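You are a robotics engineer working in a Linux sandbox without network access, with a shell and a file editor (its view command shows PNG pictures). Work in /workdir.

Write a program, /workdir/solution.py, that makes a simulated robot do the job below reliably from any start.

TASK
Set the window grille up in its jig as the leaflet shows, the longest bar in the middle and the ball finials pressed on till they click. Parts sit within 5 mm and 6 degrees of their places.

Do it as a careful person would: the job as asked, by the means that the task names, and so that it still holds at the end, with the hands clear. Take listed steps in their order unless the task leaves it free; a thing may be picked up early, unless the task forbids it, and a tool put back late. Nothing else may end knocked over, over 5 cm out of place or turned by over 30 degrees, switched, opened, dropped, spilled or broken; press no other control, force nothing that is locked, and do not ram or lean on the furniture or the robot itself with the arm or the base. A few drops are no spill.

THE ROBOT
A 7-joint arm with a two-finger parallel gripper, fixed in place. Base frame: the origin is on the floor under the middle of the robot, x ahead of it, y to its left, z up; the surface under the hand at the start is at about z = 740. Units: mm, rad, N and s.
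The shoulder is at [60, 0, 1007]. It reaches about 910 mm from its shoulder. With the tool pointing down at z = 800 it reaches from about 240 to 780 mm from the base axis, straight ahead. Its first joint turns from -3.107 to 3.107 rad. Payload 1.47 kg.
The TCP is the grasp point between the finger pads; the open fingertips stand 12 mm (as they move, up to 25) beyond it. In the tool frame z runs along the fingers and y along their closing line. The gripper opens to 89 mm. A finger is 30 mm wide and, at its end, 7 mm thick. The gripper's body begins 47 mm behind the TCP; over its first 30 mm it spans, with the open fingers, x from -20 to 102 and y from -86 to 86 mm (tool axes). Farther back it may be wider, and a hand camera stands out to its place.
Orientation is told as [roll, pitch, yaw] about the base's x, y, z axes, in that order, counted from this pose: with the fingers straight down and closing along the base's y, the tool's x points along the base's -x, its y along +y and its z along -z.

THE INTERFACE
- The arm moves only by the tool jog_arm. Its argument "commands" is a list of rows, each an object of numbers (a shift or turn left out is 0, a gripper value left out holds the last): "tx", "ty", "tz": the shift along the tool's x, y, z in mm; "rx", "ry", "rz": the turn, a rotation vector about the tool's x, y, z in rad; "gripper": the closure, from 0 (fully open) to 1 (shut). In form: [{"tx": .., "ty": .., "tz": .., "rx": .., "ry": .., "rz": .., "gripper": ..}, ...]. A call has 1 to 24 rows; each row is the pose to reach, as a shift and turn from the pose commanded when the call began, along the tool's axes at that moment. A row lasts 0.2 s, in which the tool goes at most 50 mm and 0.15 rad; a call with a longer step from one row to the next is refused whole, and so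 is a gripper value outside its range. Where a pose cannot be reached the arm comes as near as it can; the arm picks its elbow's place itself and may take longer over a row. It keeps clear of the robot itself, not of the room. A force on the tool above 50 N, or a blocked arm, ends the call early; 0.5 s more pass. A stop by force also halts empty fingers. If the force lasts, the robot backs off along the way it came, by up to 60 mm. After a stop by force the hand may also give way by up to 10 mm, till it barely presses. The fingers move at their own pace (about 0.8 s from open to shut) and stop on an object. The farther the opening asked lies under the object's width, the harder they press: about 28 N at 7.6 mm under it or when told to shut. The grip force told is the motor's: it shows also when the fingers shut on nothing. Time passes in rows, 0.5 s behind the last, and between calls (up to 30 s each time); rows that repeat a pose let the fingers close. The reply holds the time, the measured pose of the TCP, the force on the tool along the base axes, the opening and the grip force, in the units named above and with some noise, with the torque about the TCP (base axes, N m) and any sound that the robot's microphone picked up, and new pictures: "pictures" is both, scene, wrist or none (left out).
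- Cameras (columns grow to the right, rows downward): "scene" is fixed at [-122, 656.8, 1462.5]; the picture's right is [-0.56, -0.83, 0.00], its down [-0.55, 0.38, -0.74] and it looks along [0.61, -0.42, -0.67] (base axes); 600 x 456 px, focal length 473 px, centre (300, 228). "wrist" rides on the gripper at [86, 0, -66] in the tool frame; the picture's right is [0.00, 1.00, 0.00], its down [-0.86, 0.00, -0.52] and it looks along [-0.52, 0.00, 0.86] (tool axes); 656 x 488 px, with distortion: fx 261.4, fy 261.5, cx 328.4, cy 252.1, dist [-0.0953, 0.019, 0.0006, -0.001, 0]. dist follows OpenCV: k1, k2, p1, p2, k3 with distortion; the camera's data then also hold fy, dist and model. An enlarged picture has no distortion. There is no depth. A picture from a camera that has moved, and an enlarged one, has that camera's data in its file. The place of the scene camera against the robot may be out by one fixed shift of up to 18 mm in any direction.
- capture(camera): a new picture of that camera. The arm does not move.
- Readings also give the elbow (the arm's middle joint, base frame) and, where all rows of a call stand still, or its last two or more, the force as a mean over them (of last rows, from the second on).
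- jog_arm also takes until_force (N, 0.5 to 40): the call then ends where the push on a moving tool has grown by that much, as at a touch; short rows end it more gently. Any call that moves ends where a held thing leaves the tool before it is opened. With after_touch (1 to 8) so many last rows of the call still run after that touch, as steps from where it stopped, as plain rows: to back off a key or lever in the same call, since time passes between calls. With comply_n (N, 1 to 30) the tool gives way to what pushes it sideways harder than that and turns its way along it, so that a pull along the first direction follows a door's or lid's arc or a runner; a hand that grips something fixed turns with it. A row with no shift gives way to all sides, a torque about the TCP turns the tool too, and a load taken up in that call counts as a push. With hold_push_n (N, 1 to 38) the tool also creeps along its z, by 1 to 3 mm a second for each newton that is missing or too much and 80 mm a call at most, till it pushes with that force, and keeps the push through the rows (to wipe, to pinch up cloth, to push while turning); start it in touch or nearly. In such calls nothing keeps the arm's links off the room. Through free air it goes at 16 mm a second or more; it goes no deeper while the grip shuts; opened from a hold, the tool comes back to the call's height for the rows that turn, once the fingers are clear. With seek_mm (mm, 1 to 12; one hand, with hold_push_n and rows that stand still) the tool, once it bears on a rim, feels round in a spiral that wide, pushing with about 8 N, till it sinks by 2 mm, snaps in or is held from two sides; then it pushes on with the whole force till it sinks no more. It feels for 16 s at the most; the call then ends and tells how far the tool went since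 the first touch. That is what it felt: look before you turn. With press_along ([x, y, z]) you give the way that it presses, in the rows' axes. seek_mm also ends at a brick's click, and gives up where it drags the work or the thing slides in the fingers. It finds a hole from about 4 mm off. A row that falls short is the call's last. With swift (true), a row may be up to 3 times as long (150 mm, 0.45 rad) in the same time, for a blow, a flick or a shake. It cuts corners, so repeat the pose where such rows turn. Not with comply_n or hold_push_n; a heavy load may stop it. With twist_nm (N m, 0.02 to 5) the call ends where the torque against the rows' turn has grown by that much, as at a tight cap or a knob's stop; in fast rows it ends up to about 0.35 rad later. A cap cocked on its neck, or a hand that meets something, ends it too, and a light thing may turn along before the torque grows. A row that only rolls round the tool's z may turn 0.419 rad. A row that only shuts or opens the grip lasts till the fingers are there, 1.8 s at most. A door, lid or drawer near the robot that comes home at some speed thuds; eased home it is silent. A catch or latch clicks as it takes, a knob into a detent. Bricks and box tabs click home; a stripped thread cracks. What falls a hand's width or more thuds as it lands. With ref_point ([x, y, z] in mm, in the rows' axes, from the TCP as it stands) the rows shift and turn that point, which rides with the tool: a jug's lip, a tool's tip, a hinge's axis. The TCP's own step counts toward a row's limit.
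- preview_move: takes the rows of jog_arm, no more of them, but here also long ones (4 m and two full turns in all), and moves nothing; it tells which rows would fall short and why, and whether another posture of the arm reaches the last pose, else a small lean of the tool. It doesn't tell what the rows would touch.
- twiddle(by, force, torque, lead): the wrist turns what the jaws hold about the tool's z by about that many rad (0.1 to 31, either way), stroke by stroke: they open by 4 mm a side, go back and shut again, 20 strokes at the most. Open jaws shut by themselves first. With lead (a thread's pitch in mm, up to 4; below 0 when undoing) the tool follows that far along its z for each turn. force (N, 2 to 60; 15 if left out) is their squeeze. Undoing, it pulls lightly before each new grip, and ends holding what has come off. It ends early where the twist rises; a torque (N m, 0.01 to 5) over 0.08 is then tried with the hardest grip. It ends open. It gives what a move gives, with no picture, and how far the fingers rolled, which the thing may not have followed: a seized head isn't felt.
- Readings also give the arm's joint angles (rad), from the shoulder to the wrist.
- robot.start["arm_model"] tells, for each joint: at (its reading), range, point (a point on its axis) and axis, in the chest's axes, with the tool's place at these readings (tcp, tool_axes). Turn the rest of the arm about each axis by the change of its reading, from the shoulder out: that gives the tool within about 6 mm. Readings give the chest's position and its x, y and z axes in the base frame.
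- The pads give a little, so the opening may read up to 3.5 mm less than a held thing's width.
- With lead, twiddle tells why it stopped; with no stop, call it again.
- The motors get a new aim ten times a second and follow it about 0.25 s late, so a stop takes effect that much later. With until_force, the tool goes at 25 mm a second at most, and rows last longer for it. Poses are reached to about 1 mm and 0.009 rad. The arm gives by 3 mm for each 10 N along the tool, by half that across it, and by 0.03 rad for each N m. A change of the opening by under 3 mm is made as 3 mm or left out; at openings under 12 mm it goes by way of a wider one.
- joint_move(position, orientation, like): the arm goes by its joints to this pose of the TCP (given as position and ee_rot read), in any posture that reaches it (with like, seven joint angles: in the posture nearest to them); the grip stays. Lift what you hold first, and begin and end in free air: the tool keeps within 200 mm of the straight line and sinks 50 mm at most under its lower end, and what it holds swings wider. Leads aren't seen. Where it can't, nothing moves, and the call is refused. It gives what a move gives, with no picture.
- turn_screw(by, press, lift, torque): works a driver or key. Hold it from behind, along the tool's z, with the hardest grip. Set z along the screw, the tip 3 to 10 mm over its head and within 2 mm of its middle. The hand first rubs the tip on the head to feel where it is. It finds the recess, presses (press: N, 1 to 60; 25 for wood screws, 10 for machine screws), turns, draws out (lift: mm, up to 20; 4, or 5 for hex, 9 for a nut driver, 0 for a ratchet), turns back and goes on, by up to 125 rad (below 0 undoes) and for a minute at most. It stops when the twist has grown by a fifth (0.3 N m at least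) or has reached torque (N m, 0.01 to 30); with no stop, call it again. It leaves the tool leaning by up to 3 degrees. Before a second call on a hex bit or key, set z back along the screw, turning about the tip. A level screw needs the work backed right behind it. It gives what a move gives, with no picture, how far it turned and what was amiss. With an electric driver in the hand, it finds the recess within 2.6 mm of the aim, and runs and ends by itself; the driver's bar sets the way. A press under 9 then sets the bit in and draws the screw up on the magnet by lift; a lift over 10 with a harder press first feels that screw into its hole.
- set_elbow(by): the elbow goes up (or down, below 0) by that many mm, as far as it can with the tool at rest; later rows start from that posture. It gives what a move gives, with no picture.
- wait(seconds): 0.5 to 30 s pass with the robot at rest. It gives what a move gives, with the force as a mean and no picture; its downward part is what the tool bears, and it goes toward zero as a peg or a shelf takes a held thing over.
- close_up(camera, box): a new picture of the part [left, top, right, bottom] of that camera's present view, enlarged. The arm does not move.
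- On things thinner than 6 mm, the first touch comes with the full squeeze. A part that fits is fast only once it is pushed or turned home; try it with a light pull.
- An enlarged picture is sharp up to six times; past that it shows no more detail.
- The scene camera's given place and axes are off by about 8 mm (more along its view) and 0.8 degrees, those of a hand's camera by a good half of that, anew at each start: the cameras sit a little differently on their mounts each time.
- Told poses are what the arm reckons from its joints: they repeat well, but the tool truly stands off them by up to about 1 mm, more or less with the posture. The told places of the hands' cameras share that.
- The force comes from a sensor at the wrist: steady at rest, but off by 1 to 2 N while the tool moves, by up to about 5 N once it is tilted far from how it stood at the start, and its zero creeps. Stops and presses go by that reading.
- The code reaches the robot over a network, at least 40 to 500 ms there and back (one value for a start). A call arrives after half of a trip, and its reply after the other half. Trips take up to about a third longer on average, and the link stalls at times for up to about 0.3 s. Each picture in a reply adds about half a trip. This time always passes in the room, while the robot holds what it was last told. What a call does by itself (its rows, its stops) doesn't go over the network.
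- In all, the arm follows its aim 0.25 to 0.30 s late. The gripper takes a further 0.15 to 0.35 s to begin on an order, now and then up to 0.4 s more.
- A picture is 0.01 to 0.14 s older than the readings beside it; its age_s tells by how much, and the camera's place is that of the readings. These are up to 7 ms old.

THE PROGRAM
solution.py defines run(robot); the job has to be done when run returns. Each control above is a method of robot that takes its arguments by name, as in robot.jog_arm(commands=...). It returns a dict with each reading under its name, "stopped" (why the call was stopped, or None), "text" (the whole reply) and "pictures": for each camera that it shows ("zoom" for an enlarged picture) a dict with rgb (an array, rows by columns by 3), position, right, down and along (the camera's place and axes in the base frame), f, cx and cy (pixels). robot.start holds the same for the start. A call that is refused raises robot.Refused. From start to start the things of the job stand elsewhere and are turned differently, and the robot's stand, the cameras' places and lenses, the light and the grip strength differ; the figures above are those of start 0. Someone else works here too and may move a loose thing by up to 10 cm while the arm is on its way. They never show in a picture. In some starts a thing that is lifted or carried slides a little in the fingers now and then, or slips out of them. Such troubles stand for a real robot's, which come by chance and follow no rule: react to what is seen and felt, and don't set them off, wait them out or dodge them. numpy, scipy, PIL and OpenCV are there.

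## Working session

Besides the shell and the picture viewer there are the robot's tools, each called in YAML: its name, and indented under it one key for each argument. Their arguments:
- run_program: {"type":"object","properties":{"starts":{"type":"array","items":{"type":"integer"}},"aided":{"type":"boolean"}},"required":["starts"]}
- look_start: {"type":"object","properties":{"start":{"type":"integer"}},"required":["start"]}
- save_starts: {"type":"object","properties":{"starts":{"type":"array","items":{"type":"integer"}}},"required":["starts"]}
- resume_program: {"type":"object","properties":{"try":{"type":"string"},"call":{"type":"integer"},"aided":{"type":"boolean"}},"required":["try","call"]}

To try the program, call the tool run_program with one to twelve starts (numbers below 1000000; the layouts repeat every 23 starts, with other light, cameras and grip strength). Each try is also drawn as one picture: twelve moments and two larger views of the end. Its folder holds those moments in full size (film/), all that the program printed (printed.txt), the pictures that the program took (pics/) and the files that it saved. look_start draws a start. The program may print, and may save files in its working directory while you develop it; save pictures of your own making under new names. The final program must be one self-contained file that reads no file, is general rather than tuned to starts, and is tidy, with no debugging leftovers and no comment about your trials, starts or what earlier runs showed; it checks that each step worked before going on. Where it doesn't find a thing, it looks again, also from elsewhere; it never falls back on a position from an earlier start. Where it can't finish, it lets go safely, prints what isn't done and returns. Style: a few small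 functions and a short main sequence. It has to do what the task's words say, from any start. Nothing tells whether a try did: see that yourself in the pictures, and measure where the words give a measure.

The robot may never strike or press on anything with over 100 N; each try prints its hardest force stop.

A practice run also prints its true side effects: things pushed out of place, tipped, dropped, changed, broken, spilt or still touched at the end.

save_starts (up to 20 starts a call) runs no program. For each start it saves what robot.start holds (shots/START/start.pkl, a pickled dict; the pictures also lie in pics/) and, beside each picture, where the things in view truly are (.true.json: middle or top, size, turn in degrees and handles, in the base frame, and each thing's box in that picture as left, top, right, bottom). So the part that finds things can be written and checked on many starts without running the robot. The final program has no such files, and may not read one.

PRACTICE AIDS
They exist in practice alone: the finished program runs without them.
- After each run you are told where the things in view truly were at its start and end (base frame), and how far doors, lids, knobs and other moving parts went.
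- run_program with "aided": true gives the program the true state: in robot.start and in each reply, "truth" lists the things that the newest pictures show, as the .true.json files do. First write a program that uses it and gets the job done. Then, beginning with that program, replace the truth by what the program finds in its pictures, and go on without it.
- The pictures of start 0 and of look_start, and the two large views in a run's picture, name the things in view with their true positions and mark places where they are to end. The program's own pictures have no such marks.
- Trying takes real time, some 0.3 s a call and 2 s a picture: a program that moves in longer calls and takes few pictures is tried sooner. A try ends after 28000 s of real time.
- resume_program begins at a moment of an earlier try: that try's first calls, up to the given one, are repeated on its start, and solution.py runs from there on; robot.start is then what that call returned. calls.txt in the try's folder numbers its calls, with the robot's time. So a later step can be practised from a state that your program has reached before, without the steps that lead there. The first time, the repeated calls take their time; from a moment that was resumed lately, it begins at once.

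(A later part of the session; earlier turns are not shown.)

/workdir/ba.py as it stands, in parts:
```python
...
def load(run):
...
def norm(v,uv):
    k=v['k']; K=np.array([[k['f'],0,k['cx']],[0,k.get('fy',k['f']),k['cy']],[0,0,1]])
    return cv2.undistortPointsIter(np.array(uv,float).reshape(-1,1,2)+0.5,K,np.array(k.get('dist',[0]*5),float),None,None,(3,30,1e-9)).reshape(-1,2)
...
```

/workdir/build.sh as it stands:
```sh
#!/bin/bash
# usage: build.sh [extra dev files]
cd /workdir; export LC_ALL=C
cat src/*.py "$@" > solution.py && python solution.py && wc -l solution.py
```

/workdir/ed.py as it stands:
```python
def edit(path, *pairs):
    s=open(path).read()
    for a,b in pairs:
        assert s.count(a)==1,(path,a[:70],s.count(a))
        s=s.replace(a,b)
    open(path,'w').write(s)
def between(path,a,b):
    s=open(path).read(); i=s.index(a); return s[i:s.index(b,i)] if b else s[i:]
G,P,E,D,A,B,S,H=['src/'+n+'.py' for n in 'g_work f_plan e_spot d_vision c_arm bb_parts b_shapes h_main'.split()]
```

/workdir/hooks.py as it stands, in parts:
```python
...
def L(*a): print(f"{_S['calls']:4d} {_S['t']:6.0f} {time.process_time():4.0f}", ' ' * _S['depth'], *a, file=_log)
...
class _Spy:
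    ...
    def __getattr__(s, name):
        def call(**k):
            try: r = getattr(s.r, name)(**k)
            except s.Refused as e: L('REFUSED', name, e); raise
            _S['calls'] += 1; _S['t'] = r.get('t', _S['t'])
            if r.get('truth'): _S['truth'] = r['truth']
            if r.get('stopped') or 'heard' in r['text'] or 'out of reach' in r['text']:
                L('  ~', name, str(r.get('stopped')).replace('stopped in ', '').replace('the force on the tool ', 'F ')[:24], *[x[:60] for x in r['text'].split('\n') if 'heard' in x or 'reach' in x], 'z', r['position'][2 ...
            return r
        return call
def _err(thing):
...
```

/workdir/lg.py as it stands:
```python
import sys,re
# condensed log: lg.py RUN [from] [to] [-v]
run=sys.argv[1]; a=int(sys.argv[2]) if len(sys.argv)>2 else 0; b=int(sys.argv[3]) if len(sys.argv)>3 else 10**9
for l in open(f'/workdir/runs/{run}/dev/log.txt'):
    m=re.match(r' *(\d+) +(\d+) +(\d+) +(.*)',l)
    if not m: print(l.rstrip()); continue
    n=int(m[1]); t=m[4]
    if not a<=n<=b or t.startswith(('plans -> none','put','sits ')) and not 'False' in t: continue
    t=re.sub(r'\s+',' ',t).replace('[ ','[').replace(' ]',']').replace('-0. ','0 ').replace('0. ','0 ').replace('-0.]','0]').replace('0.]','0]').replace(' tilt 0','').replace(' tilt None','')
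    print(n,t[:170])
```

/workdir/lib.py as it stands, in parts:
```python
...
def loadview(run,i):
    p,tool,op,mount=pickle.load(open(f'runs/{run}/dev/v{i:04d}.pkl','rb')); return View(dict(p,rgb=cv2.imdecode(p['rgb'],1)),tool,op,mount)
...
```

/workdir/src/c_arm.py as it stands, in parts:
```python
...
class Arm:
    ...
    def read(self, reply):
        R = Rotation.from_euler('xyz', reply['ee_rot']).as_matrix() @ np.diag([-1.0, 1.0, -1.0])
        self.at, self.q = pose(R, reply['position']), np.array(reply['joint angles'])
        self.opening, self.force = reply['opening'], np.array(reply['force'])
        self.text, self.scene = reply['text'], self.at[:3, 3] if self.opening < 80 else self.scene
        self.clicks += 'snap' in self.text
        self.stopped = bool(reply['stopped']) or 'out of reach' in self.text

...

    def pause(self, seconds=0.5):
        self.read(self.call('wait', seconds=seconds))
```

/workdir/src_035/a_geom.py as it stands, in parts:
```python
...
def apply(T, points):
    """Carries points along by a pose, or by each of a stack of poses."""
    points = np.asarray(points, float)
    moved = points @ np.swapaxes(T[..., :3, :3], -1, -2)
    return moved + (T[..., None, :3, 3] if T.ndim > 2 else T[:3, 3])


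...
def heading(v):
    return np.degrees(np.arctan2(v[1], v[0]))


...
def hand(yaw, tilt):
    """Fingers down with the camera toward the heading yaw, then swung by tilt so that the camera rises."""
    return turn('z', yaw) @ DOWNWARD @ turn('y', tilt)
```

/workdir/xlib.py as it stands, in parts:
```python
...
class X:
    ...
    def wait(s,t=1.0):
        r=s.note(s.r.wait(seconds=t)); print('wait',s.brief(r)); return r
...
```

```bash
cd /workdir && python lg.py 037_start57 | grep -v "credit\|examine -> True\|fit#\|examine finial" | cut -c1-170 | head -120; grep -c snap runs/037_start57/dev/log.txt
```

```text
1366 start 57 /workdir/runs/037_start57
1366 install ==== rail [0.9 -0.3 169.]
1385 plans -> 120 best 2.2 held [-17.6 0 23.9]
1385 take rail [-305.2 -88.6 44.1] yaw 4 tilt -15
1394 TROUBLE in take the rail is not where it was
1394 recover 
1397 review 250
1407 examine rail [-328.4 -89.8 25.7]
1419 examine -> False
1434 survey 
1483 best -> rail [795. 160 762.]
1483 examine rail [-298.1 -115.6 21.3]
1493 examine -> False
1493 survey 
1541 best -> rail [795. 159. 763.]
1541 examine rail [-298.8 -115.4 22.5]
1551 blocker 
1551 TROUBLE in blocker the rail cannot be taken hold of
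1551 drag [-300.2 -118. 16.6]
1557 ~ jog_arm row 13: F changed by as z 792.5 F [-1.2, 1.5, 0.2] op 0.0
1557 rub [-40 0 0] {'until_force': 20} [806.2 134.3 792.5]
1558 rub -> [770.1 134. 788.1] F [-0.4 1.7 10.6]
1558 drag -> [-299. -79.9 47.6] yaw -105 tilt 25[-0.4 1.7 10.6]
1558 recover 
1561 review 250
1573 examine rail [-272. -89.8 16.8]
1585 weigh moved [14.7 -0.1 -1.4] 10
1600 plans -> 3 best 10.7 held [5.1 0 37.4]
1600 take rail [-302.5 -80.8 40.8] yaw -46 tilt 40
1616 hold#33 m=67/70/70/69/68/60/33 d=[-0.6 0.3 0.7] r=[-0.2 -1.4 0.2] op=22.1 
1616 take -> op 22.1 held [3.8 -0.3 38.6]
1618 trail 21 rows 5.1s off 0.5 op 22.1
1619 loaded swing 0.35 op 22.1
1622 hold#34 m=61/63/62/62/50/45/36 d=[0 0.8 0.1] r=[-0.1 -0.2 0] op=22.1 
1625 hold#35 m=57/57/58/57/55/40/35 d=[0.1 -0.2 0.1] r=[0 -0.1 0] op=22.1 
1627 lower [-27.9 -0.2 195.2] yaw 0 tilt 42
1629 lower -> True [-28. -0.9 195.6] F [-2.7 0.6 -0.1]
1640 install ==== finial [-114.7 -1.5 206.7]
1640 plans -> 69 best 1.2 held [-7.1 0 18.4]
1640 take finial [-229.6 180.5 29.6] yaw -129 tilt 49
1654 hold#39 m=69/71/72/71/70/70/67 d=[-0.6 0.1 0.1] r=[0 -0.3 0] op=22.1 
1654 take -> op 22.1 held [-7.7 0.1 18.5]
1656 loaded swing 0.17 op 22.1
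1657 loaded swing 0.15 op 22.1
1658 loaded swing 0.14 op 22.1
1659 loaded swing 0.15 op 22.1
1660 loaded swing 0.14 op 22.1
1661 loaded swing 0.12 op 22.1
1662 loaded swing 0.13 op 22.1
1663 loaded swing 0.12 op 22.1
1664 loaded swing 0.11 op 22.1
1665 loaded swing 0.11 op 22.1
1666 loaded swing 0.12 op 22.1
1667 loaded swing 0.10 op 22.1
1668 loaded swing 0.10 op 22.1
1669 loaded swing 0.10 op 22.1
1670 loaded swing 0.09 op 22.1
1671 loaded swing 0.23 op 22.1
1672 loaded swing 0.22 op 22.1
1673 loaded swing 0.12 op 22.1
1674 loaded swing 0.12 op 22.1
1675 loaded swing 0.05 op 22.1
1678 hold#40 m=66/68/70/70/27/27/28 d=[0 0.1 1.3] r=[0.2 -0.9 -0.1] op=22.1 
1681 hold#41 m=68/68/68/68/26/28/29 d=[0 -0.1 -0.1] r=[-0.1 0.2 0.1] op=22.1 
1683 lower [-131.7 -2. 221.] yaw 180 tilt -33
1684 lower -> True [-132.1 -1.7 219.7] F [-3.2 1.2 0.3]
1689 ~ jog_arm None heard: snap z 957.8 F [-4.2, 0.5, 16.3] op 22.1
1690 press -> True
1698 install ==== finial [116.6 -1.1 206.4]
1698 plans -> 48 best 1.4 held [-3.9 0 19.3]
1698 take finial [-438.1 148.8 31.2] yaw -40 tilt 30
1714 hold#46 m=67/68/69/69/69/67/39 d=[-0.3 0.1 0.3] r=[0.2 -0.5 -0.3] op=22.1 
1714 take -> op 22.1 held [-4.1 -0.1 19.6]
1716 loaded swing 0.66 op 22.1
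1718 loaded swing 1.15 op 22.1
1721 hold#47 m=65/71/74/71/28/30/37 d=[-0.9 -0.3 1.2] r=[-0.2 1.1 0.3] op=22.1 
1724 hold#48 m=68/68/68/65/25/24/32 d=[0.1 -0.1 0] r=[-0.1 -0.2 0.1] op=22.1 
1726 lower [133.1 -11.3 217.] yaw -30 tilt -54
1727 lower -> True [133. -11.8 216.1] F [0.7 0.9 0.9]
1731 ~ jog_arm None heard: snap z 954.6 F [-0.9, 0.7, 15.7] op 22.1
1732 press -> True
1743 install ==== finial [-56.7 -2.4 231.5]
1743 plans -> 33 best 1.5 held [-2.2 0 18.5]
1743 take finial [-320.5 57.4 29.3] yaw 99 tilt 20
1758 hold#53 m=69/69/69/68/55/47/33 d=[-0.2 0.8 0.1] r=[0.6 -0.5 -1.3] op=22.1 
1758 take -> op 22.1 held [-2.1 0.4 19.5]
1761 trail 30 rows 7.9s off 0.7 op 22.1
1762 loaded swing 0.35 op 22.1
1765 hold#54 m=69/70/70/70/25/24/16 d=[-0.1 0.1 0.1] r=[0 -0.1 0] op=22.1 
1768 hold#55 m=58/58/59/59/23/23/24 d=[0.2 0 0.1] r=[0 -0.3 0.1] op=22.1 
1770 lower [-69. 9.6 240.8] yaw 135 tilt -63
1771 lower -> True [-69.5 9.3 240.3] F [-3.2 1.6 0.5]
1778 ~ jog_arm None heard: snap z 978.1 F [-4.7, 1.6, 23.8] op 22.1
1779 press -> True
1786 install ==== finial [59.7 -2.7 231.4]
1786 plans -> 24 best 2.4 held [-3.9 0 19.3]
1786 take finial [-345.3 170.8 30.8] yaw 22 tilt 31
1801 ~ jog_arm row 3: the held thing le z 837.3 F [-1.9, -0.5, -0.1] op 0.0
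1803 hold#60 m= d=[-34.9 -0.6 58.2] r=[0 0 0] op=0.0 
1803 TROUBLE in take the finial has slipped out
1803 recover 
1807 review 250
1807 survey 
1857 best -> finial [626. -80 749.]
1868 plans -> 23 best 2.6 held [-3.9 0 19.3]
1868 take finial [-360 171.1 31.5] yaw 13 tilt 31
1885 hold#63 m=68/71/72/73/72/71/46 d=[-1.2 -0.1 1.] r=[-0.1 -3. 0.1] op=22.1 
1885 take -> op 22.1 held [-5.3 0.1 20]
1886 ~ joint_move the held thing left the heard: thud z 914.3 F [-1.9, 7.2, -5.3] op 0.0
1886 TROUBLE in put a move was cut short
1886 recover 
1890 review 250
1890 survey 
1891 ~ jog_arm None out of reach, approached as far as the arm can: row 2 (row 2 z 793.4 F [-2.0, -0.5, 0.1] op 41.2
1892 TROUBLE in survey there is no free way for the arm
1892 recover 
1895 review inf
1909 survey 
1959 best -> finial [718. -40 749.]
1969 plans -> 17 best 5.0 held [1.5 0 16.6]
5
```

```bash
cd /workdir && sed -n '/^1868/,/^1909/p' runs/037_start57/dev/log.txt | cut -c1-330; sed -n '1880,1897p' runs/037_start57/calls.txt; head -3 runs/037_start57/calls.txt; ls runs/037_start57/dev/s*; python lg.py 037_start57 1960 | grep -v "credit\|examine -> True\|fit#\|examine finial" | cut -c1-170 | head -40
```

```text
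1868   3414   80    credit 0.64 up 0.08
1868   3414   80    fit#61 finial m=0.60 d=[-0.  0.  0.] r=[0. 0. 0.] 
1868   3414   80   examine -> True
1868   3414   81   plans -> 23 best 2.6 held [-3.9 -0.  19.3]
1868   3414   81   take finial [-360.   171.1   31.5] yaw 13 tilt 31
1877   3436   81    fit#62 finial m=0.62 d=[ 0.4  0.4 -0.4] r=[0.  0.  0.1] 
1885   3448   82    hold#63 m=68/71/72/73/72/71/46 d=[-1.2 -0.1  1. ] r=[-0.1 -3.   0.1] op=22.1 
1885   3448   82   take -> op 22.1 held [-5.3  0.1 20. ]
1885   3448   82   put 
1886   3451   82      ~ joint_move the held thing left the  heard: thud z 914.3 F [-1.9, 7.2, -5.3] op 0.0
1886   3451   82    TROUBLE in put a move was cut short
1886   3451   82   recover 
1890   3458   82   review 250
1890   3458   82   survey 
1891   3459   82      ~ jog_arm None out of reach, approached as far as the arm can: row 2 (row 2 z 793.4 F [-2.0, -0.5, 0.1] op 41.2
1892   3461   82    TROUBLE in survey there is no free way for the arm
1892   3461   82   recover 
1895   3465   82   review inf
1895   3465   82    examine finial [ 19.5 -90.2  22.1]
1909   3491   88     credit 0.63 up 1.00
1880 3442.3 s jog_arm
1881 3443.8 s jog_arm
1882 3445.1 s jog_arm
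1883 3446.6 s jog_arm
1884 3447.9 s wait
1885 3448.3 s close_up
1886 3450.9 s joint_move
1887 3453.2 s wait
1888 3454.6 s wait
1889 3455.9 s wait
1890 3457.6 s jog_arm
1891 3458.9 s jog_arm
1892 3460.6 s jog_arm
1893 3462.2 s wait
1894 3463.5 s wait
1895 3464.8 s wait
1896 3466.8 s jog_arm
1897 3469.1 s joint_move
1 3.0 s joint_move
2 5.2 s joint_move
3 6.6 s wait
runs/037_start57/dev/s1366.pkl
runs/037_start57/dev/s1640.pkl
runs/037_start57/dev/s1698.pkl
runs/037_start57/dev/s1743.pkl
runs/037_start57/dev/s1786.pkl
runs/037_start57/dev/s2010.pkl
runs/037_start57/dev/start.pkl
1969 plans -> 17 best 5.0 held [1.5 0 16.6]
1969 take finial [22.5 -93.2 37.9] yaw -43 tilt -20
1984 hold#67 m=65/66/66/66/18/23/17 d=[-0.1 -0.4 0.3] r=[0.1 -1.4 0] op=22.5 
1984 take -> op 22.5 held [1.6 -0.1 15.8]
1986 trail 23 rows 5.4s off 1.1 op 22.5
1987 loaded swing 0.13 op 22.5
1990 hold#68 m=72/72/72/72/20/24/26 d=[-0.3 0.2 -0.1] r=[0 -0.6 0] op=22.5 
1993 hold#69 m=71/71/71/71/19/30/20 d=[-0.1 0.1 0.1] r=[0.1 -0.2 0] op=22.5 
1995 lower [56.6 -4.1 248.9] yaw -135 tilt -18
1996 lower -> True [57. -4.2 248.3] F [-1.8 -0.6 1.8]
2001 ~ jog_arm None heard: snap z 986.4 F [-2.1, -2.1, 18.0] op 22.5
2002 press -> True
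2010 install ==== finial [1.5 -3.2 256.4]
2010 plans -> 2 best 5.4 held [-2.2 0 18.5]
2010 take finial [-387.3 69.6 30.8] yaw 110 tilt 20
2024 hold#74 m=67/46/68/51/44/41/27 d=[-0.7 0.4 0] r=[5.1 -0.2 -9.9] op=22.1 
2024 take -> op 22.1 held [-3.6 0.7 20.2]
2027 trail 33 rows 8.3s off 0.7 op 22.1
2028 loaded swing 0.47 op 22.1
2031 hold#75 m=71/71/70/71/22/38/29 d=[0.4 -0.1 0.7] r=[0.2 0 -0.4] op=22.1 
2034 hold#76 m=64/65/65/64/18/26/26 d=[-0.1 0.2 0] r=[-0.1 0 0.1] op=22.1 
2036 lower [-15.1 7.1 265.1] yaw 152 tilt -62
2037 lower -> True [-15.5 6.8 264.3] F [-3.3 0.1 0.6]
2041 ~ jog_arm None heard: snap z 1002.9 F [-4.2, 0.2, 15.2] op 21.6
2042 press -> True
2050 end 341 MB
```

```bash
cd /workdir && cp solution.py /tmp/sol_hooks.py && cat > solution.py <<'E'
def run(robot):
    def p(n, r): print(n, r['position'], r['ee_rot'], r['joint angles'], r['force'], r['opening'], r['stopped'], r['text'].split('\n')[-1][:200])
    p('start', robot.start); print(robot.start['text'][-500:])
    for k in range(3): p('wait', robot.wait(seconds=0.5))
    p('grip', robot.jog_arm(commands=[{'gripper': 0.54}]))
    p('wait', robot.wait(seconds=0.5))
E
```

```text
(no output)
```

resume_program:
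  try: "037_start57"
  call: 1886

```text
start 57: the program ran to its end; ended at 3456 s after 5 calls; force stops 0; side effects: none; picture: runs/038_start57/film.png
truly, at the start (base frame, mm): punched rail middle [728.0, 50.0, 766.0], turned -45.0 degrees; punched rail middle [756.0, 81.0, 766.0], turned -45.0 degrees; punched rail middle [798.0, 120.0, 766.0], turned -41.0 degrees; short square bar middle [407.0, 519.0, 844.0], turned -45.0 degrees; medium square bar middle [305.0, 621.0, 857.0], turned -45.0 degrees; long square bar middle [271.0, 655.0, 869.0], turned -45.0 degrees; medium square bar middle [339.0, 587.0, 857.0], turned -45.0 degrees; short square bar middle [373.0, 553.0, 844.0], turned -45.0 degrees; knuckled sleeve middle [101.0, 390.0, 770.0], turned 174.0 degrees; knuckled sleeve middle [613.0, 415.0, 770.0], turned -130.0 degrees; knuckled sleeve middle [542.0, 425.0, 770.0], turned 73.0 degrees; scroll ring middle [385.0, 646.0, 763.0], turned -76.0 degrees; scroll ring middle [250.0, 248.0, 763.0], turned -136.0 degrees; scroll ring middle [432.0, 182.0, 763.0], turned 136.0 degrees; scroll ring middle [216.0, 321.0, 763.0], turned -160.0 degrees; ball finial middle [555.0, 368.0, 750.0], turned -167.0 degrees
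truly, at the end (base frame, mm): punched rail middle [502.0, 290.0, 788.0], turned -45.0 degrees; punched rail middle [502.0, 290.0, 856.0], turned 135.0 degrees; punched rail middle [502.0, 290.0, 910.0], turned -45.0 degrees; short square bar middle [585.0, 208.0, 845.0], turned -135.0 degrees; medium square bar middle [461.0, 331.0, 857.0], turned -135.0 degrees; long square bar middle [502.0, 290.0, 869.0], turned -45.0 degrees; medium square bar middle [543.0, 249.0, 857.0], turned -135.0 degrees; short square bar middle [420.0, 372.0, 844.0], turned -135.0 degrees; knuckled sleeve middle [585.0, 209.0, 822.0], turned 48.0 degrees; knuckled sleeve middle [503.0, 290.0, 822.0], turned -31.0 degrees; knuckled sleeve middle [420.0, 373.0, 822.0], turned -162.0 degrees; scroll ring middle [440.0, 352.0, 883.0], turned -45.0 degrees; scroll ring middle [564.0, 229.0, 883.0], turned 135.0 degrees; scroll ring middle [481.0, 311.0, 883.0], turned -45.0 degrees; scroll ring middle [524.0, 269.0, 883.0], turned 135.0 degrees; ball finial middle [553.0, 366.0, 757.0], turned 147.0 degrees
start [633.0, 116.3, 1171.5] [-0.065, -0.084, -0.307] [0.143, 0.585, 0.246, 0.641, -0.251, 1.892, -2.567] [-1.0, 0.4, -0.1] 21.6 None chest axes: [[1.0, 0.0002, 0.0], [-0.0002, 1.0, 0.0], [0.0, 0.0, 1.0]]
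t: 3448.5
position: [633.0, 116.3, 1171.5]
ee_rot: [-0.065, -0.084, -0.307]
force: [-1.0, 0.4, -0.1]
moment: [-0.02, -0.15, 0.02]
opening: 21.6
gripper_force: 27.9
joint angles: [0.143, 0.585, 0.246, 0.641, -0.251, 1.892, -2.567]
elbow: [260.0, 42.0, 1223.1]
chest position: [-0.2, 0.0, 1007.1]
chest axes: [[1.0, 0.0002, 0.0], [-0.0002, 1.0, 0.0], [0.0, 0.0, 1.0]]
wait [633.4, 116.0, 1170.2] [-0.065, -0.082, -0.309] [0.141, 0.583, 0.246, 0.648, -0.25, 1.888, -2.566] [-0.9, 0.2, -0.1] 21.6 None chest axes: [[1.0, 0.0, 0.0], [0.0, 1.0, 0.0], [0.0, 0.0, 1.0]]
wait [633.4, 116.0, 1170.2] [-0.065, -0.082, -0.309] [0.141, 0.583, 0.246, 0.648, -0.25, 1.888, -2.566] [-0.9, 0.3, -0.2] 21.6 None chest axes: [[1.0, 0.0, 0.0], [0.0, 1.0, 0.0], [0.0, 0.0, 1.0]]
wait [633.4, 116.0, 1170.2] [-0.065, -0.082, -0.309] [0.141, 0.583, 0.246, 0.648, -0.25, 1.888, -2.566] [-1.0, 0.2, -0.1] 21.6 None chest axes: [[1.0, 0.0, 0.0], [0.0, 1.0, 0.0], [0.0, 0.0, 1.0]]
grip [633.3, 116.0, 1170.3] [-0.065, -0.082, -0.309] [0.141, 0.583, 0.246, 0.648, -0.25, 1.888, -2.566] [-1.0, 0.5, 0.6] 40.7 None heard: thud
wait [633.3, 116.0, 1170.2] [-0.065, -0.082, -0.309] [0.141, 0.583, 0.246, 0.648, -0.25, 1.888, -2.566] [-0.9, 0.4, 0.5] 40.7 None chest axes: [[1.0, 0.0, 0.0], [0.0, 1.0, 0.0], [0.0, 0.0, 1.0]]
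```

```bash
cd /workdir && grep -A4 "joint_move the" runs/0[23]*/dev/log.txt | grep "~" | cut -c1-200 | head -40; echo; grep -h "out of reach" runs/03*/dev/log.txt | cut -c1-200 | head -20; ls runs/037_start57/film; ls runs/037_start57/pics | awk -F_ '$1>1870 && $1<1912' | head -20
```

```text
runs/022_start1/dev/log.txt: 395    818  186     ~ joint_move the held thing left the  z 834.7 F [0.0, 0.3, -0.4] op 0.0
runs/022_start1/dev/log.txt:1001   1868  305      ~ joint_move the held thing left the  z 907.0 F [1.6, 4.5, 5.5] op 35.3
runs/022_start1/dev/log.txt:1172   2164  358       ~ joint_move the held thing left the  z 940.0 F [-0.6, 0.2, 0.4] op 0.0
runs/024_start1/dev/log.txt: 393    828  206     ~ joint_move the held thing left the  z 835.1 F [0.0, 0.4, -0.2] op 0.0
runs/025_start13/dev/log.txt: 630   1361  224      ~ joint_move the held thing left the  heard: thud z 1030.4 F [-1.0, -4.4, -1.9] op 0.0
runs/025_start13/dev/log.txt- 631   1362  224      ~ wait None heard: thud, thud z 1031.1 F [-0.4, -0.4, -0.1] op 0.0
runs/025_start14/dev/log.txt: 456    832  182      ~ joint_move the held thing left the  heard: thud z 993.8 F [0.1, 0.4, -0.2] op 0.0
runs/025_start16/dev/log.txt: 780   1431  255      ~ joint_move the held thing left the  z 880.1 F [0.1, -1.7, 0.8] op 0.0
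runs/029_start18/dev/log.txt:1375   2576  345      ~ joint_move the held thing left the  z 840.3 F [2.1, 1.6, 0.4] op 0.0
runs/029_start18/dev/log.txt:1686   3135  428      ~ joint_move the held thing left the  z 851.4 F [1.7, 2.4, 0.3] op 0.0
runs/034_start48/dev/log.txt:1450   2814  266      ~ joint_move the held thing left the  z 848.3 F [-0.3, 0.1, -0.3] op 0.0
runs/035_start59/dev/log.txt: 247    455   76     ~ joint_move the arm was blocked; the z 872.1 F [-0.5, -0.1, -0.4] op 88.8
runs/037_start57/dev/log.txt:1886   3451   82      ~ joint_move the held thing left the  heard: thud z 914.3 F [-1.9, 7.2, -5.3] op 0.0

1891   3459   82      ~ jog_arm None out of reach, approached as far as the arm can: row 2 (row 2 z 793.4 F [-2.0, -0.5, 0.1] op 41.2
00_0s.png
01_69s.png
02_180s.png
03_365s.png
04_695s.png
05_955s.png
06_1306s.png
07_1788s.png
08_2444s.png
09_2853s.png
10_3331s.png
11_3722s.png
1873_zoom.json
1873_zoom.png
1881_zoom.json
1881_zoom.png
1891_wrist.json
1891_wrist.png
1895_wrist.json
1895_wrist.png
1898_wrist.json
1898_wrist.png
1901_wrist.json
1901_wrist.png
1904_wrist.json
1904_wrist.png
1907_wrist.json
1907_wrist.png
```

```bash
cd /workdir && cat > solution.py <<'E'
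import time
def run(robot):
    def p(n, r): print(n, r['t'], r['position'], r['ee_rot'], r['joint angles'], r['force'], r['opening'], r['stopped'], [l[:250] for l in r['text'].split('\n') if 'reach' in l or 'heard' in l])
    p('start', robot.start)
    time.sleep(0.5)
    p('jm', robot.joint_move(position=[633.4, 116.0, 1170.2], orientation=[-0.065, -0.082, -0.309], like=[0.141, 0.583, 0.246, 0.648, -0.25, 1.888, -2.566]))
    for k in range(3): p('wait', robot.wait(seconds=0.5))
    p('grip', robot.jog_arm(commands=[{'gripper': 0.54}]))
    p('wait', robot.wait(seconds=0.5))
E
```

```text
(no output)
```

resume_program:
  try: "037_start57"
  call: 1885

```text
start 57: the program ran to its end; ended at 3457 s after 6 calls; force stops 0; side effects: none; picture: runs/039_start57/film.png
truly, at the start (base frame, mm): punched rail middle [728.0, 50.0, 766.0], turned -45.0 degrees; punched rail middle [756.0, 81.0, 766.0], turned -45.0 degrees; punched rail middle [798.0, 120.0, 766.0], turned -41.0 degrees; short square bar middle [407.0, 519.0, 844.0], turned -45.0 degrees; medium square bar middle [305.0, 621.0, 857.0], turned -45.0 degrees; long square bar middle [271.0, 655.0, 869.0], turned -45.0 degrees; medium square bar middle [339.0, 587.0, 857.0], turned -45.0 degrees; short square bar middle [373.0, 553.0, 844.0], turned -45.0 degrees; knuckled sleeve middle [101.0, 390.0, 770.0], turned 174.0 degrees; knuckled sleeve middle [613.0, 415.0, 770.0], turned -130.0 degrees; knuckled sleeve middle [542.0, 425.0, 770.0], turned 73.0 degrees; scroll ring middle [385.0, 646.0, 763.0], turned -76.0 degrees; scroll ring middle [250.0, 248.0, 763.0], turned -136.0 degrees; scroll ring middle [432.0, 182.0, 763.0], turned 136.0 degrees; scroll ring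 middle [216.0, 321.0, 763.0], turned -160.0 degrees; ball finial middle [555.0, 368.0, 750.0], turned -167.0 degrees
truly, at the end (base frame, mm): punched rail middle [502.0, 290.0, 788.0], turned -45.0 degrees; punched rail middle [502.0, 290.0, 856.0], turned 135.0 degrees; punched rail middle [503.0, 290.0, 910.0], turned -45.0 degrees; short square bar middle [585.0, 208.0, 845.0], turned -135.0 degrees; medium square bar middle [461.0, 331.0, 857.0], turned -135.0 degrees; long square bar middle [502.0, 290.0, 869.0], turned -45.0 degrees; medium square bar middle [543.0, 249.0, 857.0], turned -135.0 degrees; short square bar middle [420.0, 372.0, 844.0], turned -135.0 degrees; knuckled sleeve middle [585.0, 209.0, 822.0], turned 48.0 degrees; knuckled sleeve middle [503.0, 290.0, 822.0], turned -31.0 degrees; knuckled sleeve middle [420.0, 373.0, 822.0], turned -162.0 degrees; scroll ring middle [440.0, 352.0, 883.0], turned -45.0 degrees; scroll ring middle [564.0, 229.0, 883.0], turned 135.0 degrees; scroll ring middle [481.0, 311.0, 883.0], turned -45.0 degrees; scroll ring middle [524.0, 269.0, 883.0], turned 135.0 degrees; ball finial middle [553.0, 366.0, 757.0], turned 147.0 degrees
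start 3446.0 [635.8, -85.6, 850.6] [0.0, 0.548, -0.548] [-0.302, 1.11, 0.216, 0.675, 0.009, 1.878, -2.745] [-2.1, -0.4, 0.0] 0.0 None []
jm 3449.1 [634.2, 114.6, 1168.9] [-0.068, -0.082, -0.311] [0.147, 0.583, 0.227, 0.651, -0.239, 1.885, -2.571] [-1.2, 0.1, 0.5] 0.0 None []
wait 3450.5 [634.3, 114.5, 1168.9] [-0.068, -0.082, -0.311] [0.147, 0.585, 0.227, 0.649, -0.239, 1.887, -2.571] [-1.1, 0.1, 0.7] 0.0 None []
wait 3451.8 [634.3, 114.5, 1168.9] [-0.068, -0.082, -0.311] [0.147, 0.585, 0.227, 0.649, -0.239, 1.887, -2.571] [-1.1, 0.3, 0.7] 0.0 None []
wait 3453.3 [634.3, 114.5, 1168.9] [-0.068, -0.082, -0.311] [0.147, 0.585, 0.227, 0.649, -0.239, 1.887, -2.571] [-1.1, 0.3, 0.8] 0.0 None []
grip 3455.8 [633.4, 115.5, 1170.0] [-0.068, -0.082, -0.311] [0.15, 0.585, 0.227, 0.642, -0.241, 1.892, -2.569] [-1.1, 0.0, 0.6] 40.3 None []
wait 3457.1 [633.3, 115.6, 1170.2] [-0.068, -0.082, -0.311] [0.152, 0.586, 0.227, 0.641, -0.241, 1.894, -2.569] [-0.8, 0.0, 0.7] 40.3 None []
```

```bash
cd /workdir && sed -n '/^ 2[23][0-9] /,/^ 26[0-9] /p' runs/035_start59/dev/log.txt | cut -c1-200 | head -30; grep -c "blocked" runs/0[23]*/dev/log.txt | grep -v ":0"; sed -n 238,252p runs/035_start59/calls.txt; cat runs/035_start59/printed.txt | head
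```

```text
 227    422   74   credit 0.80 up 1.00
 227    422   74   fit#13 long bar m=0.76 d=[ 0. -0.  0.] r=[-0.  0. -0.] 
 227    422   74   fit#14 tenon m=0.65 d=[-0.   0.1  0. ] r=[ 0. -0.  0.] 
 227    422   74  examine -> True
 227    422   74  examine medium bar [373.8 -95.4 219.3]
 241    445   76   credit 0.77 up 1.00
 241    445   76   fit#15 medium bar m=0.76 d=[-0. -0.  0.] r=[ 0. -0. -0.] 
 241    445   76   fit#16 tenon m=0.68 d=[-0.   0.   0.1] r=[0. 0. 0.] 
 241    445   76  examine -> True
 241    445   76  examine medium bar [ 704.9 -236.5    2.7]
 247    455   76     ~ joint_move the arm was blocked; the z 872.1 F [-0.5, -0.1, -0.4] op 88.8
 247    455   76   TROUBLE in examine a move was cut short
 247    455   76  examine short bar [229.6 -95.3 194.7]
 259    473   78   credit 0.78 up 1.00
 259    473   78   fit#17 short bar m=0.74 d=[-0. -0.  0.] r=[ 0. -0.  0.] 
 259    473   78   fit#18 tenon m=0.62 d=[-0.   0.1  0. ] r=[ 0. -0.  0.] 
 259    473   78  examine -> True
 259    473   78  examine short bar [277.5 -95.  194.8]
 271    494   79   credit 0.78 up 1.00
 271    494   79   fit#19 short bar m=0.73 d=[-0. -0. -0.] r=[-0. -0. -0.] 
 271    494   79   fit#20 tenon m=0.58 d=[-0.   0.1  0. ] r=[ 0. -0.  0.] 
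 271    494   79  examine -> True
 271    494   79  examine sleeve [112.3 207.9  28.7]
 283    514   83   credit 0.54 up 1.00
 283    514   83   fit#21 sleeve m=0.51 d=[-0.  0.  0.] r=[-0. -0. -0.] 
 283    514   83  examine -> True
 283    514   83  examine sleeve [272.9 187.2  28.7]
 294    534   87   credit 0.58 up 1.00
 294    534   87   fit#22 sleeve m=0.52 d=[-0.  0.  0.] r=[ 0. -0. -0.] 
 294    534   87  examine -> True
runs/035_start59/dev/log.txt:1
238 441.8 s joint_move
239 443.7 s joint_move
240 444.9 s wait
241 445.1 s close_up
242 447.5 s jog_arm
243 449.5 s joint_move
244 450.7 s wait
245 450.9 s close_up
246 453.2 s joint_move
247 455.4 s joint_move
248 456.9 s jog_arm
249 458.9 s joint_move
250 460.8 s joint_move
251 462.0 s wait
252 462.2 s close_up
```

```bash
cd /workdir && export OMP_NUM_THREADS=1 && cat > t82.py <<'E'
from lib import *
run='035_start59'
ss=sorted(glob.glob(f'runs/{run}/dev/s[0-9]*.pkl')); b=pickle.load(open(ss[0],'rb'))
for k,T,_ in b['fixtures']+b['loose']: print(k,T[:3,3].round(), round(heading(T[:3,0])))
J=[T for k,T,_ in b['fixtures'] if k=='jig'][0]
print('false bar',apply(J,[704.9,-236.5,2.7]))
ids=sorted(int(f[-8:-4]) for f in glob.glob(f'runs/{run}/dev/v*.pkl'))
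d=pickle.load(open(f'runs/{run}/dev/f0015.pkl','rb')); i=d['views'][-1]+1
v=loadview(run,i); print(v.hand[1]); cv2.imwrite('v/a.png',v.raw[...,::-1])
E
python t82.py
```

```text
leaflet [ 731. -502.  744.] 11
jig [ 510. -151.  739.] 90
rail rack [ 555. -481.  739.] 90
ring cradle [390. 120. 740.] -90
peg board [ 389. -441.  740.] -90
bar rack [605. 174. 740.] 90
finial [ 410. -137.  750.] 179
finial [ 346. -464.  750.] 178
finial [ 607. -242.  750.] -5
finial [ 446. -569.  751.] 120
finial [ 343. -405.  750.] 62
rail [ 544. -485.  766.] 91
rail [ 499. -481.  766.] -90
rail [ 600. -480.  766.] -86
ring [549.  80. 763.] 35
ring [544. 315. 762.] 139
ring [328. 179. 762.] -39
ring [655. 291. 762.] 49
long bar [605. 270. 985.] -90
medium bar [605. 222. 959.] -90
medium bar [747. 554. 743.] 80
short bar [605.  78. 935.] 90
short bar [605. 126. 934.] -90
sleeve [302. -38. 770.] 74
sleeve [323. 122. 769.] 87
sleeve [565. 186. 769.] 74
false bar [746.81 553.98 742.95]
[[  0.5   -0.     0.87 680.5 ]
 [ -0.01  -1.     0.   554.4 ]
 [  0.87  -0.01  -0.5  875.8 ]
 [  0.     0.     0.     1.  ]]
```

View /workdir/runs/035_start59/film.png

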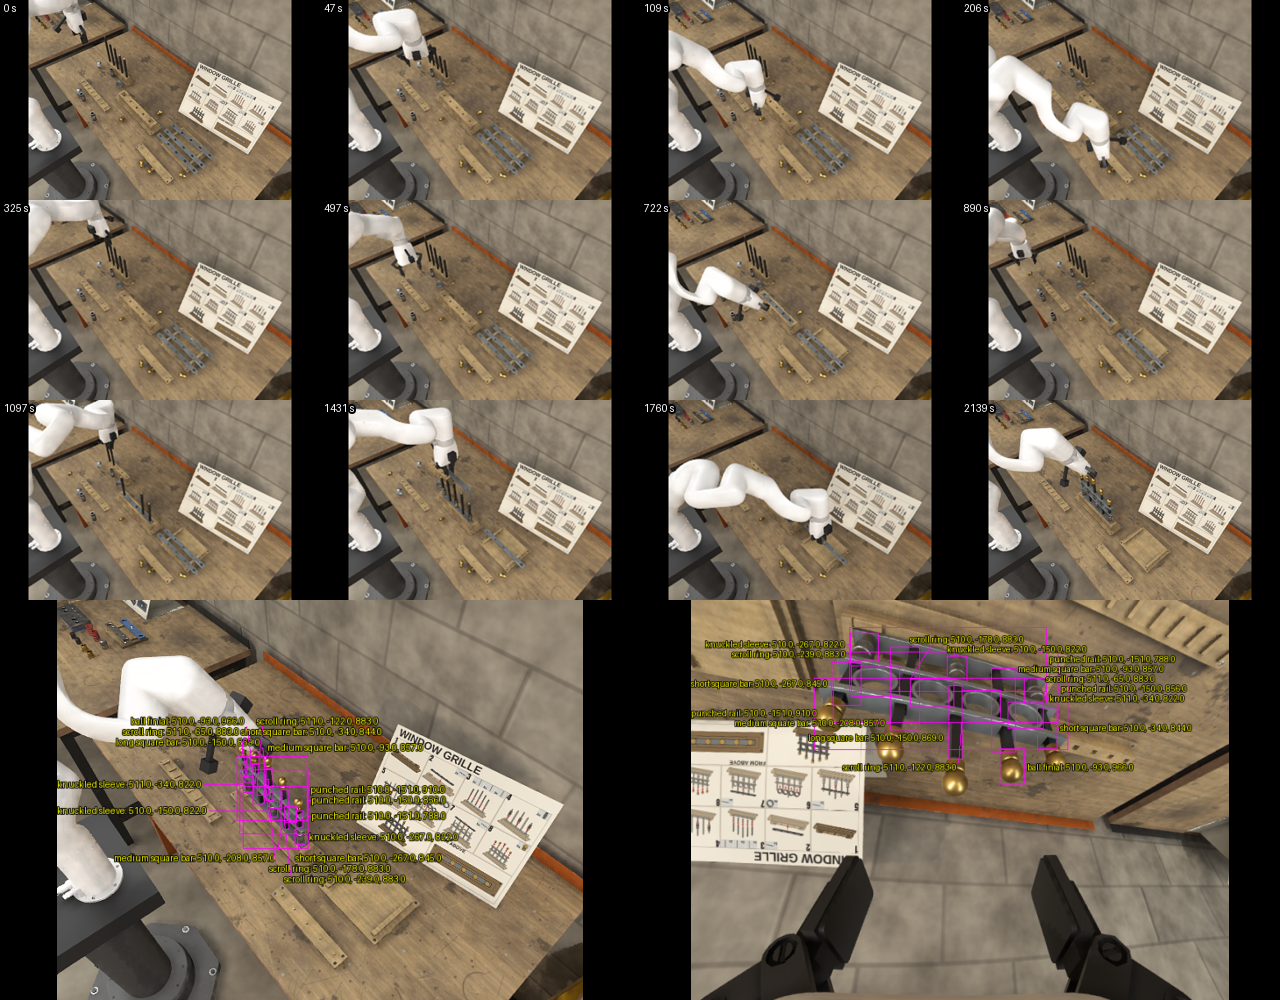

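```bash
cd /workdir && cat > e13.py <<'E'
from ed import *
edit(A,('''    def pause(self, seconds=0.5):
        self.read(self.call('wait', seconds=seconds))
''','''    def pause(self):
        """Lets the arm come to rest, which after a stop may be some way from where it was last measured."""
        self.read(self.call('wait', seconds=0.5))
        if np.linalg.norm((self.at - self.aim)[:3, 3]) > 10:
            self.aim = self.at
'''))
edit('hooks.py',("""            return r
        return call""","""                if name == 'joint_move' or 'reach' in r['text']: _S['watch'] = 7; L('  !', str(r.get('stopped')), k if name == 'joint_move' else '')
            if _S.get('watch'): _S['watch'] -= 1; L('  !', name, r.get('position'), r.get('ee_rot'), r.get('joint angles'))
            return r
        return call"""))
E
python e13.py; grep -n "pause(" src/*.py | grep -v "pause()" ; rm -rf runs/03[789]_*/pics; ./build.sh hooks.py
```

```text
src/c_arm.py:155:    def pause(self):
1989 solution.py
```

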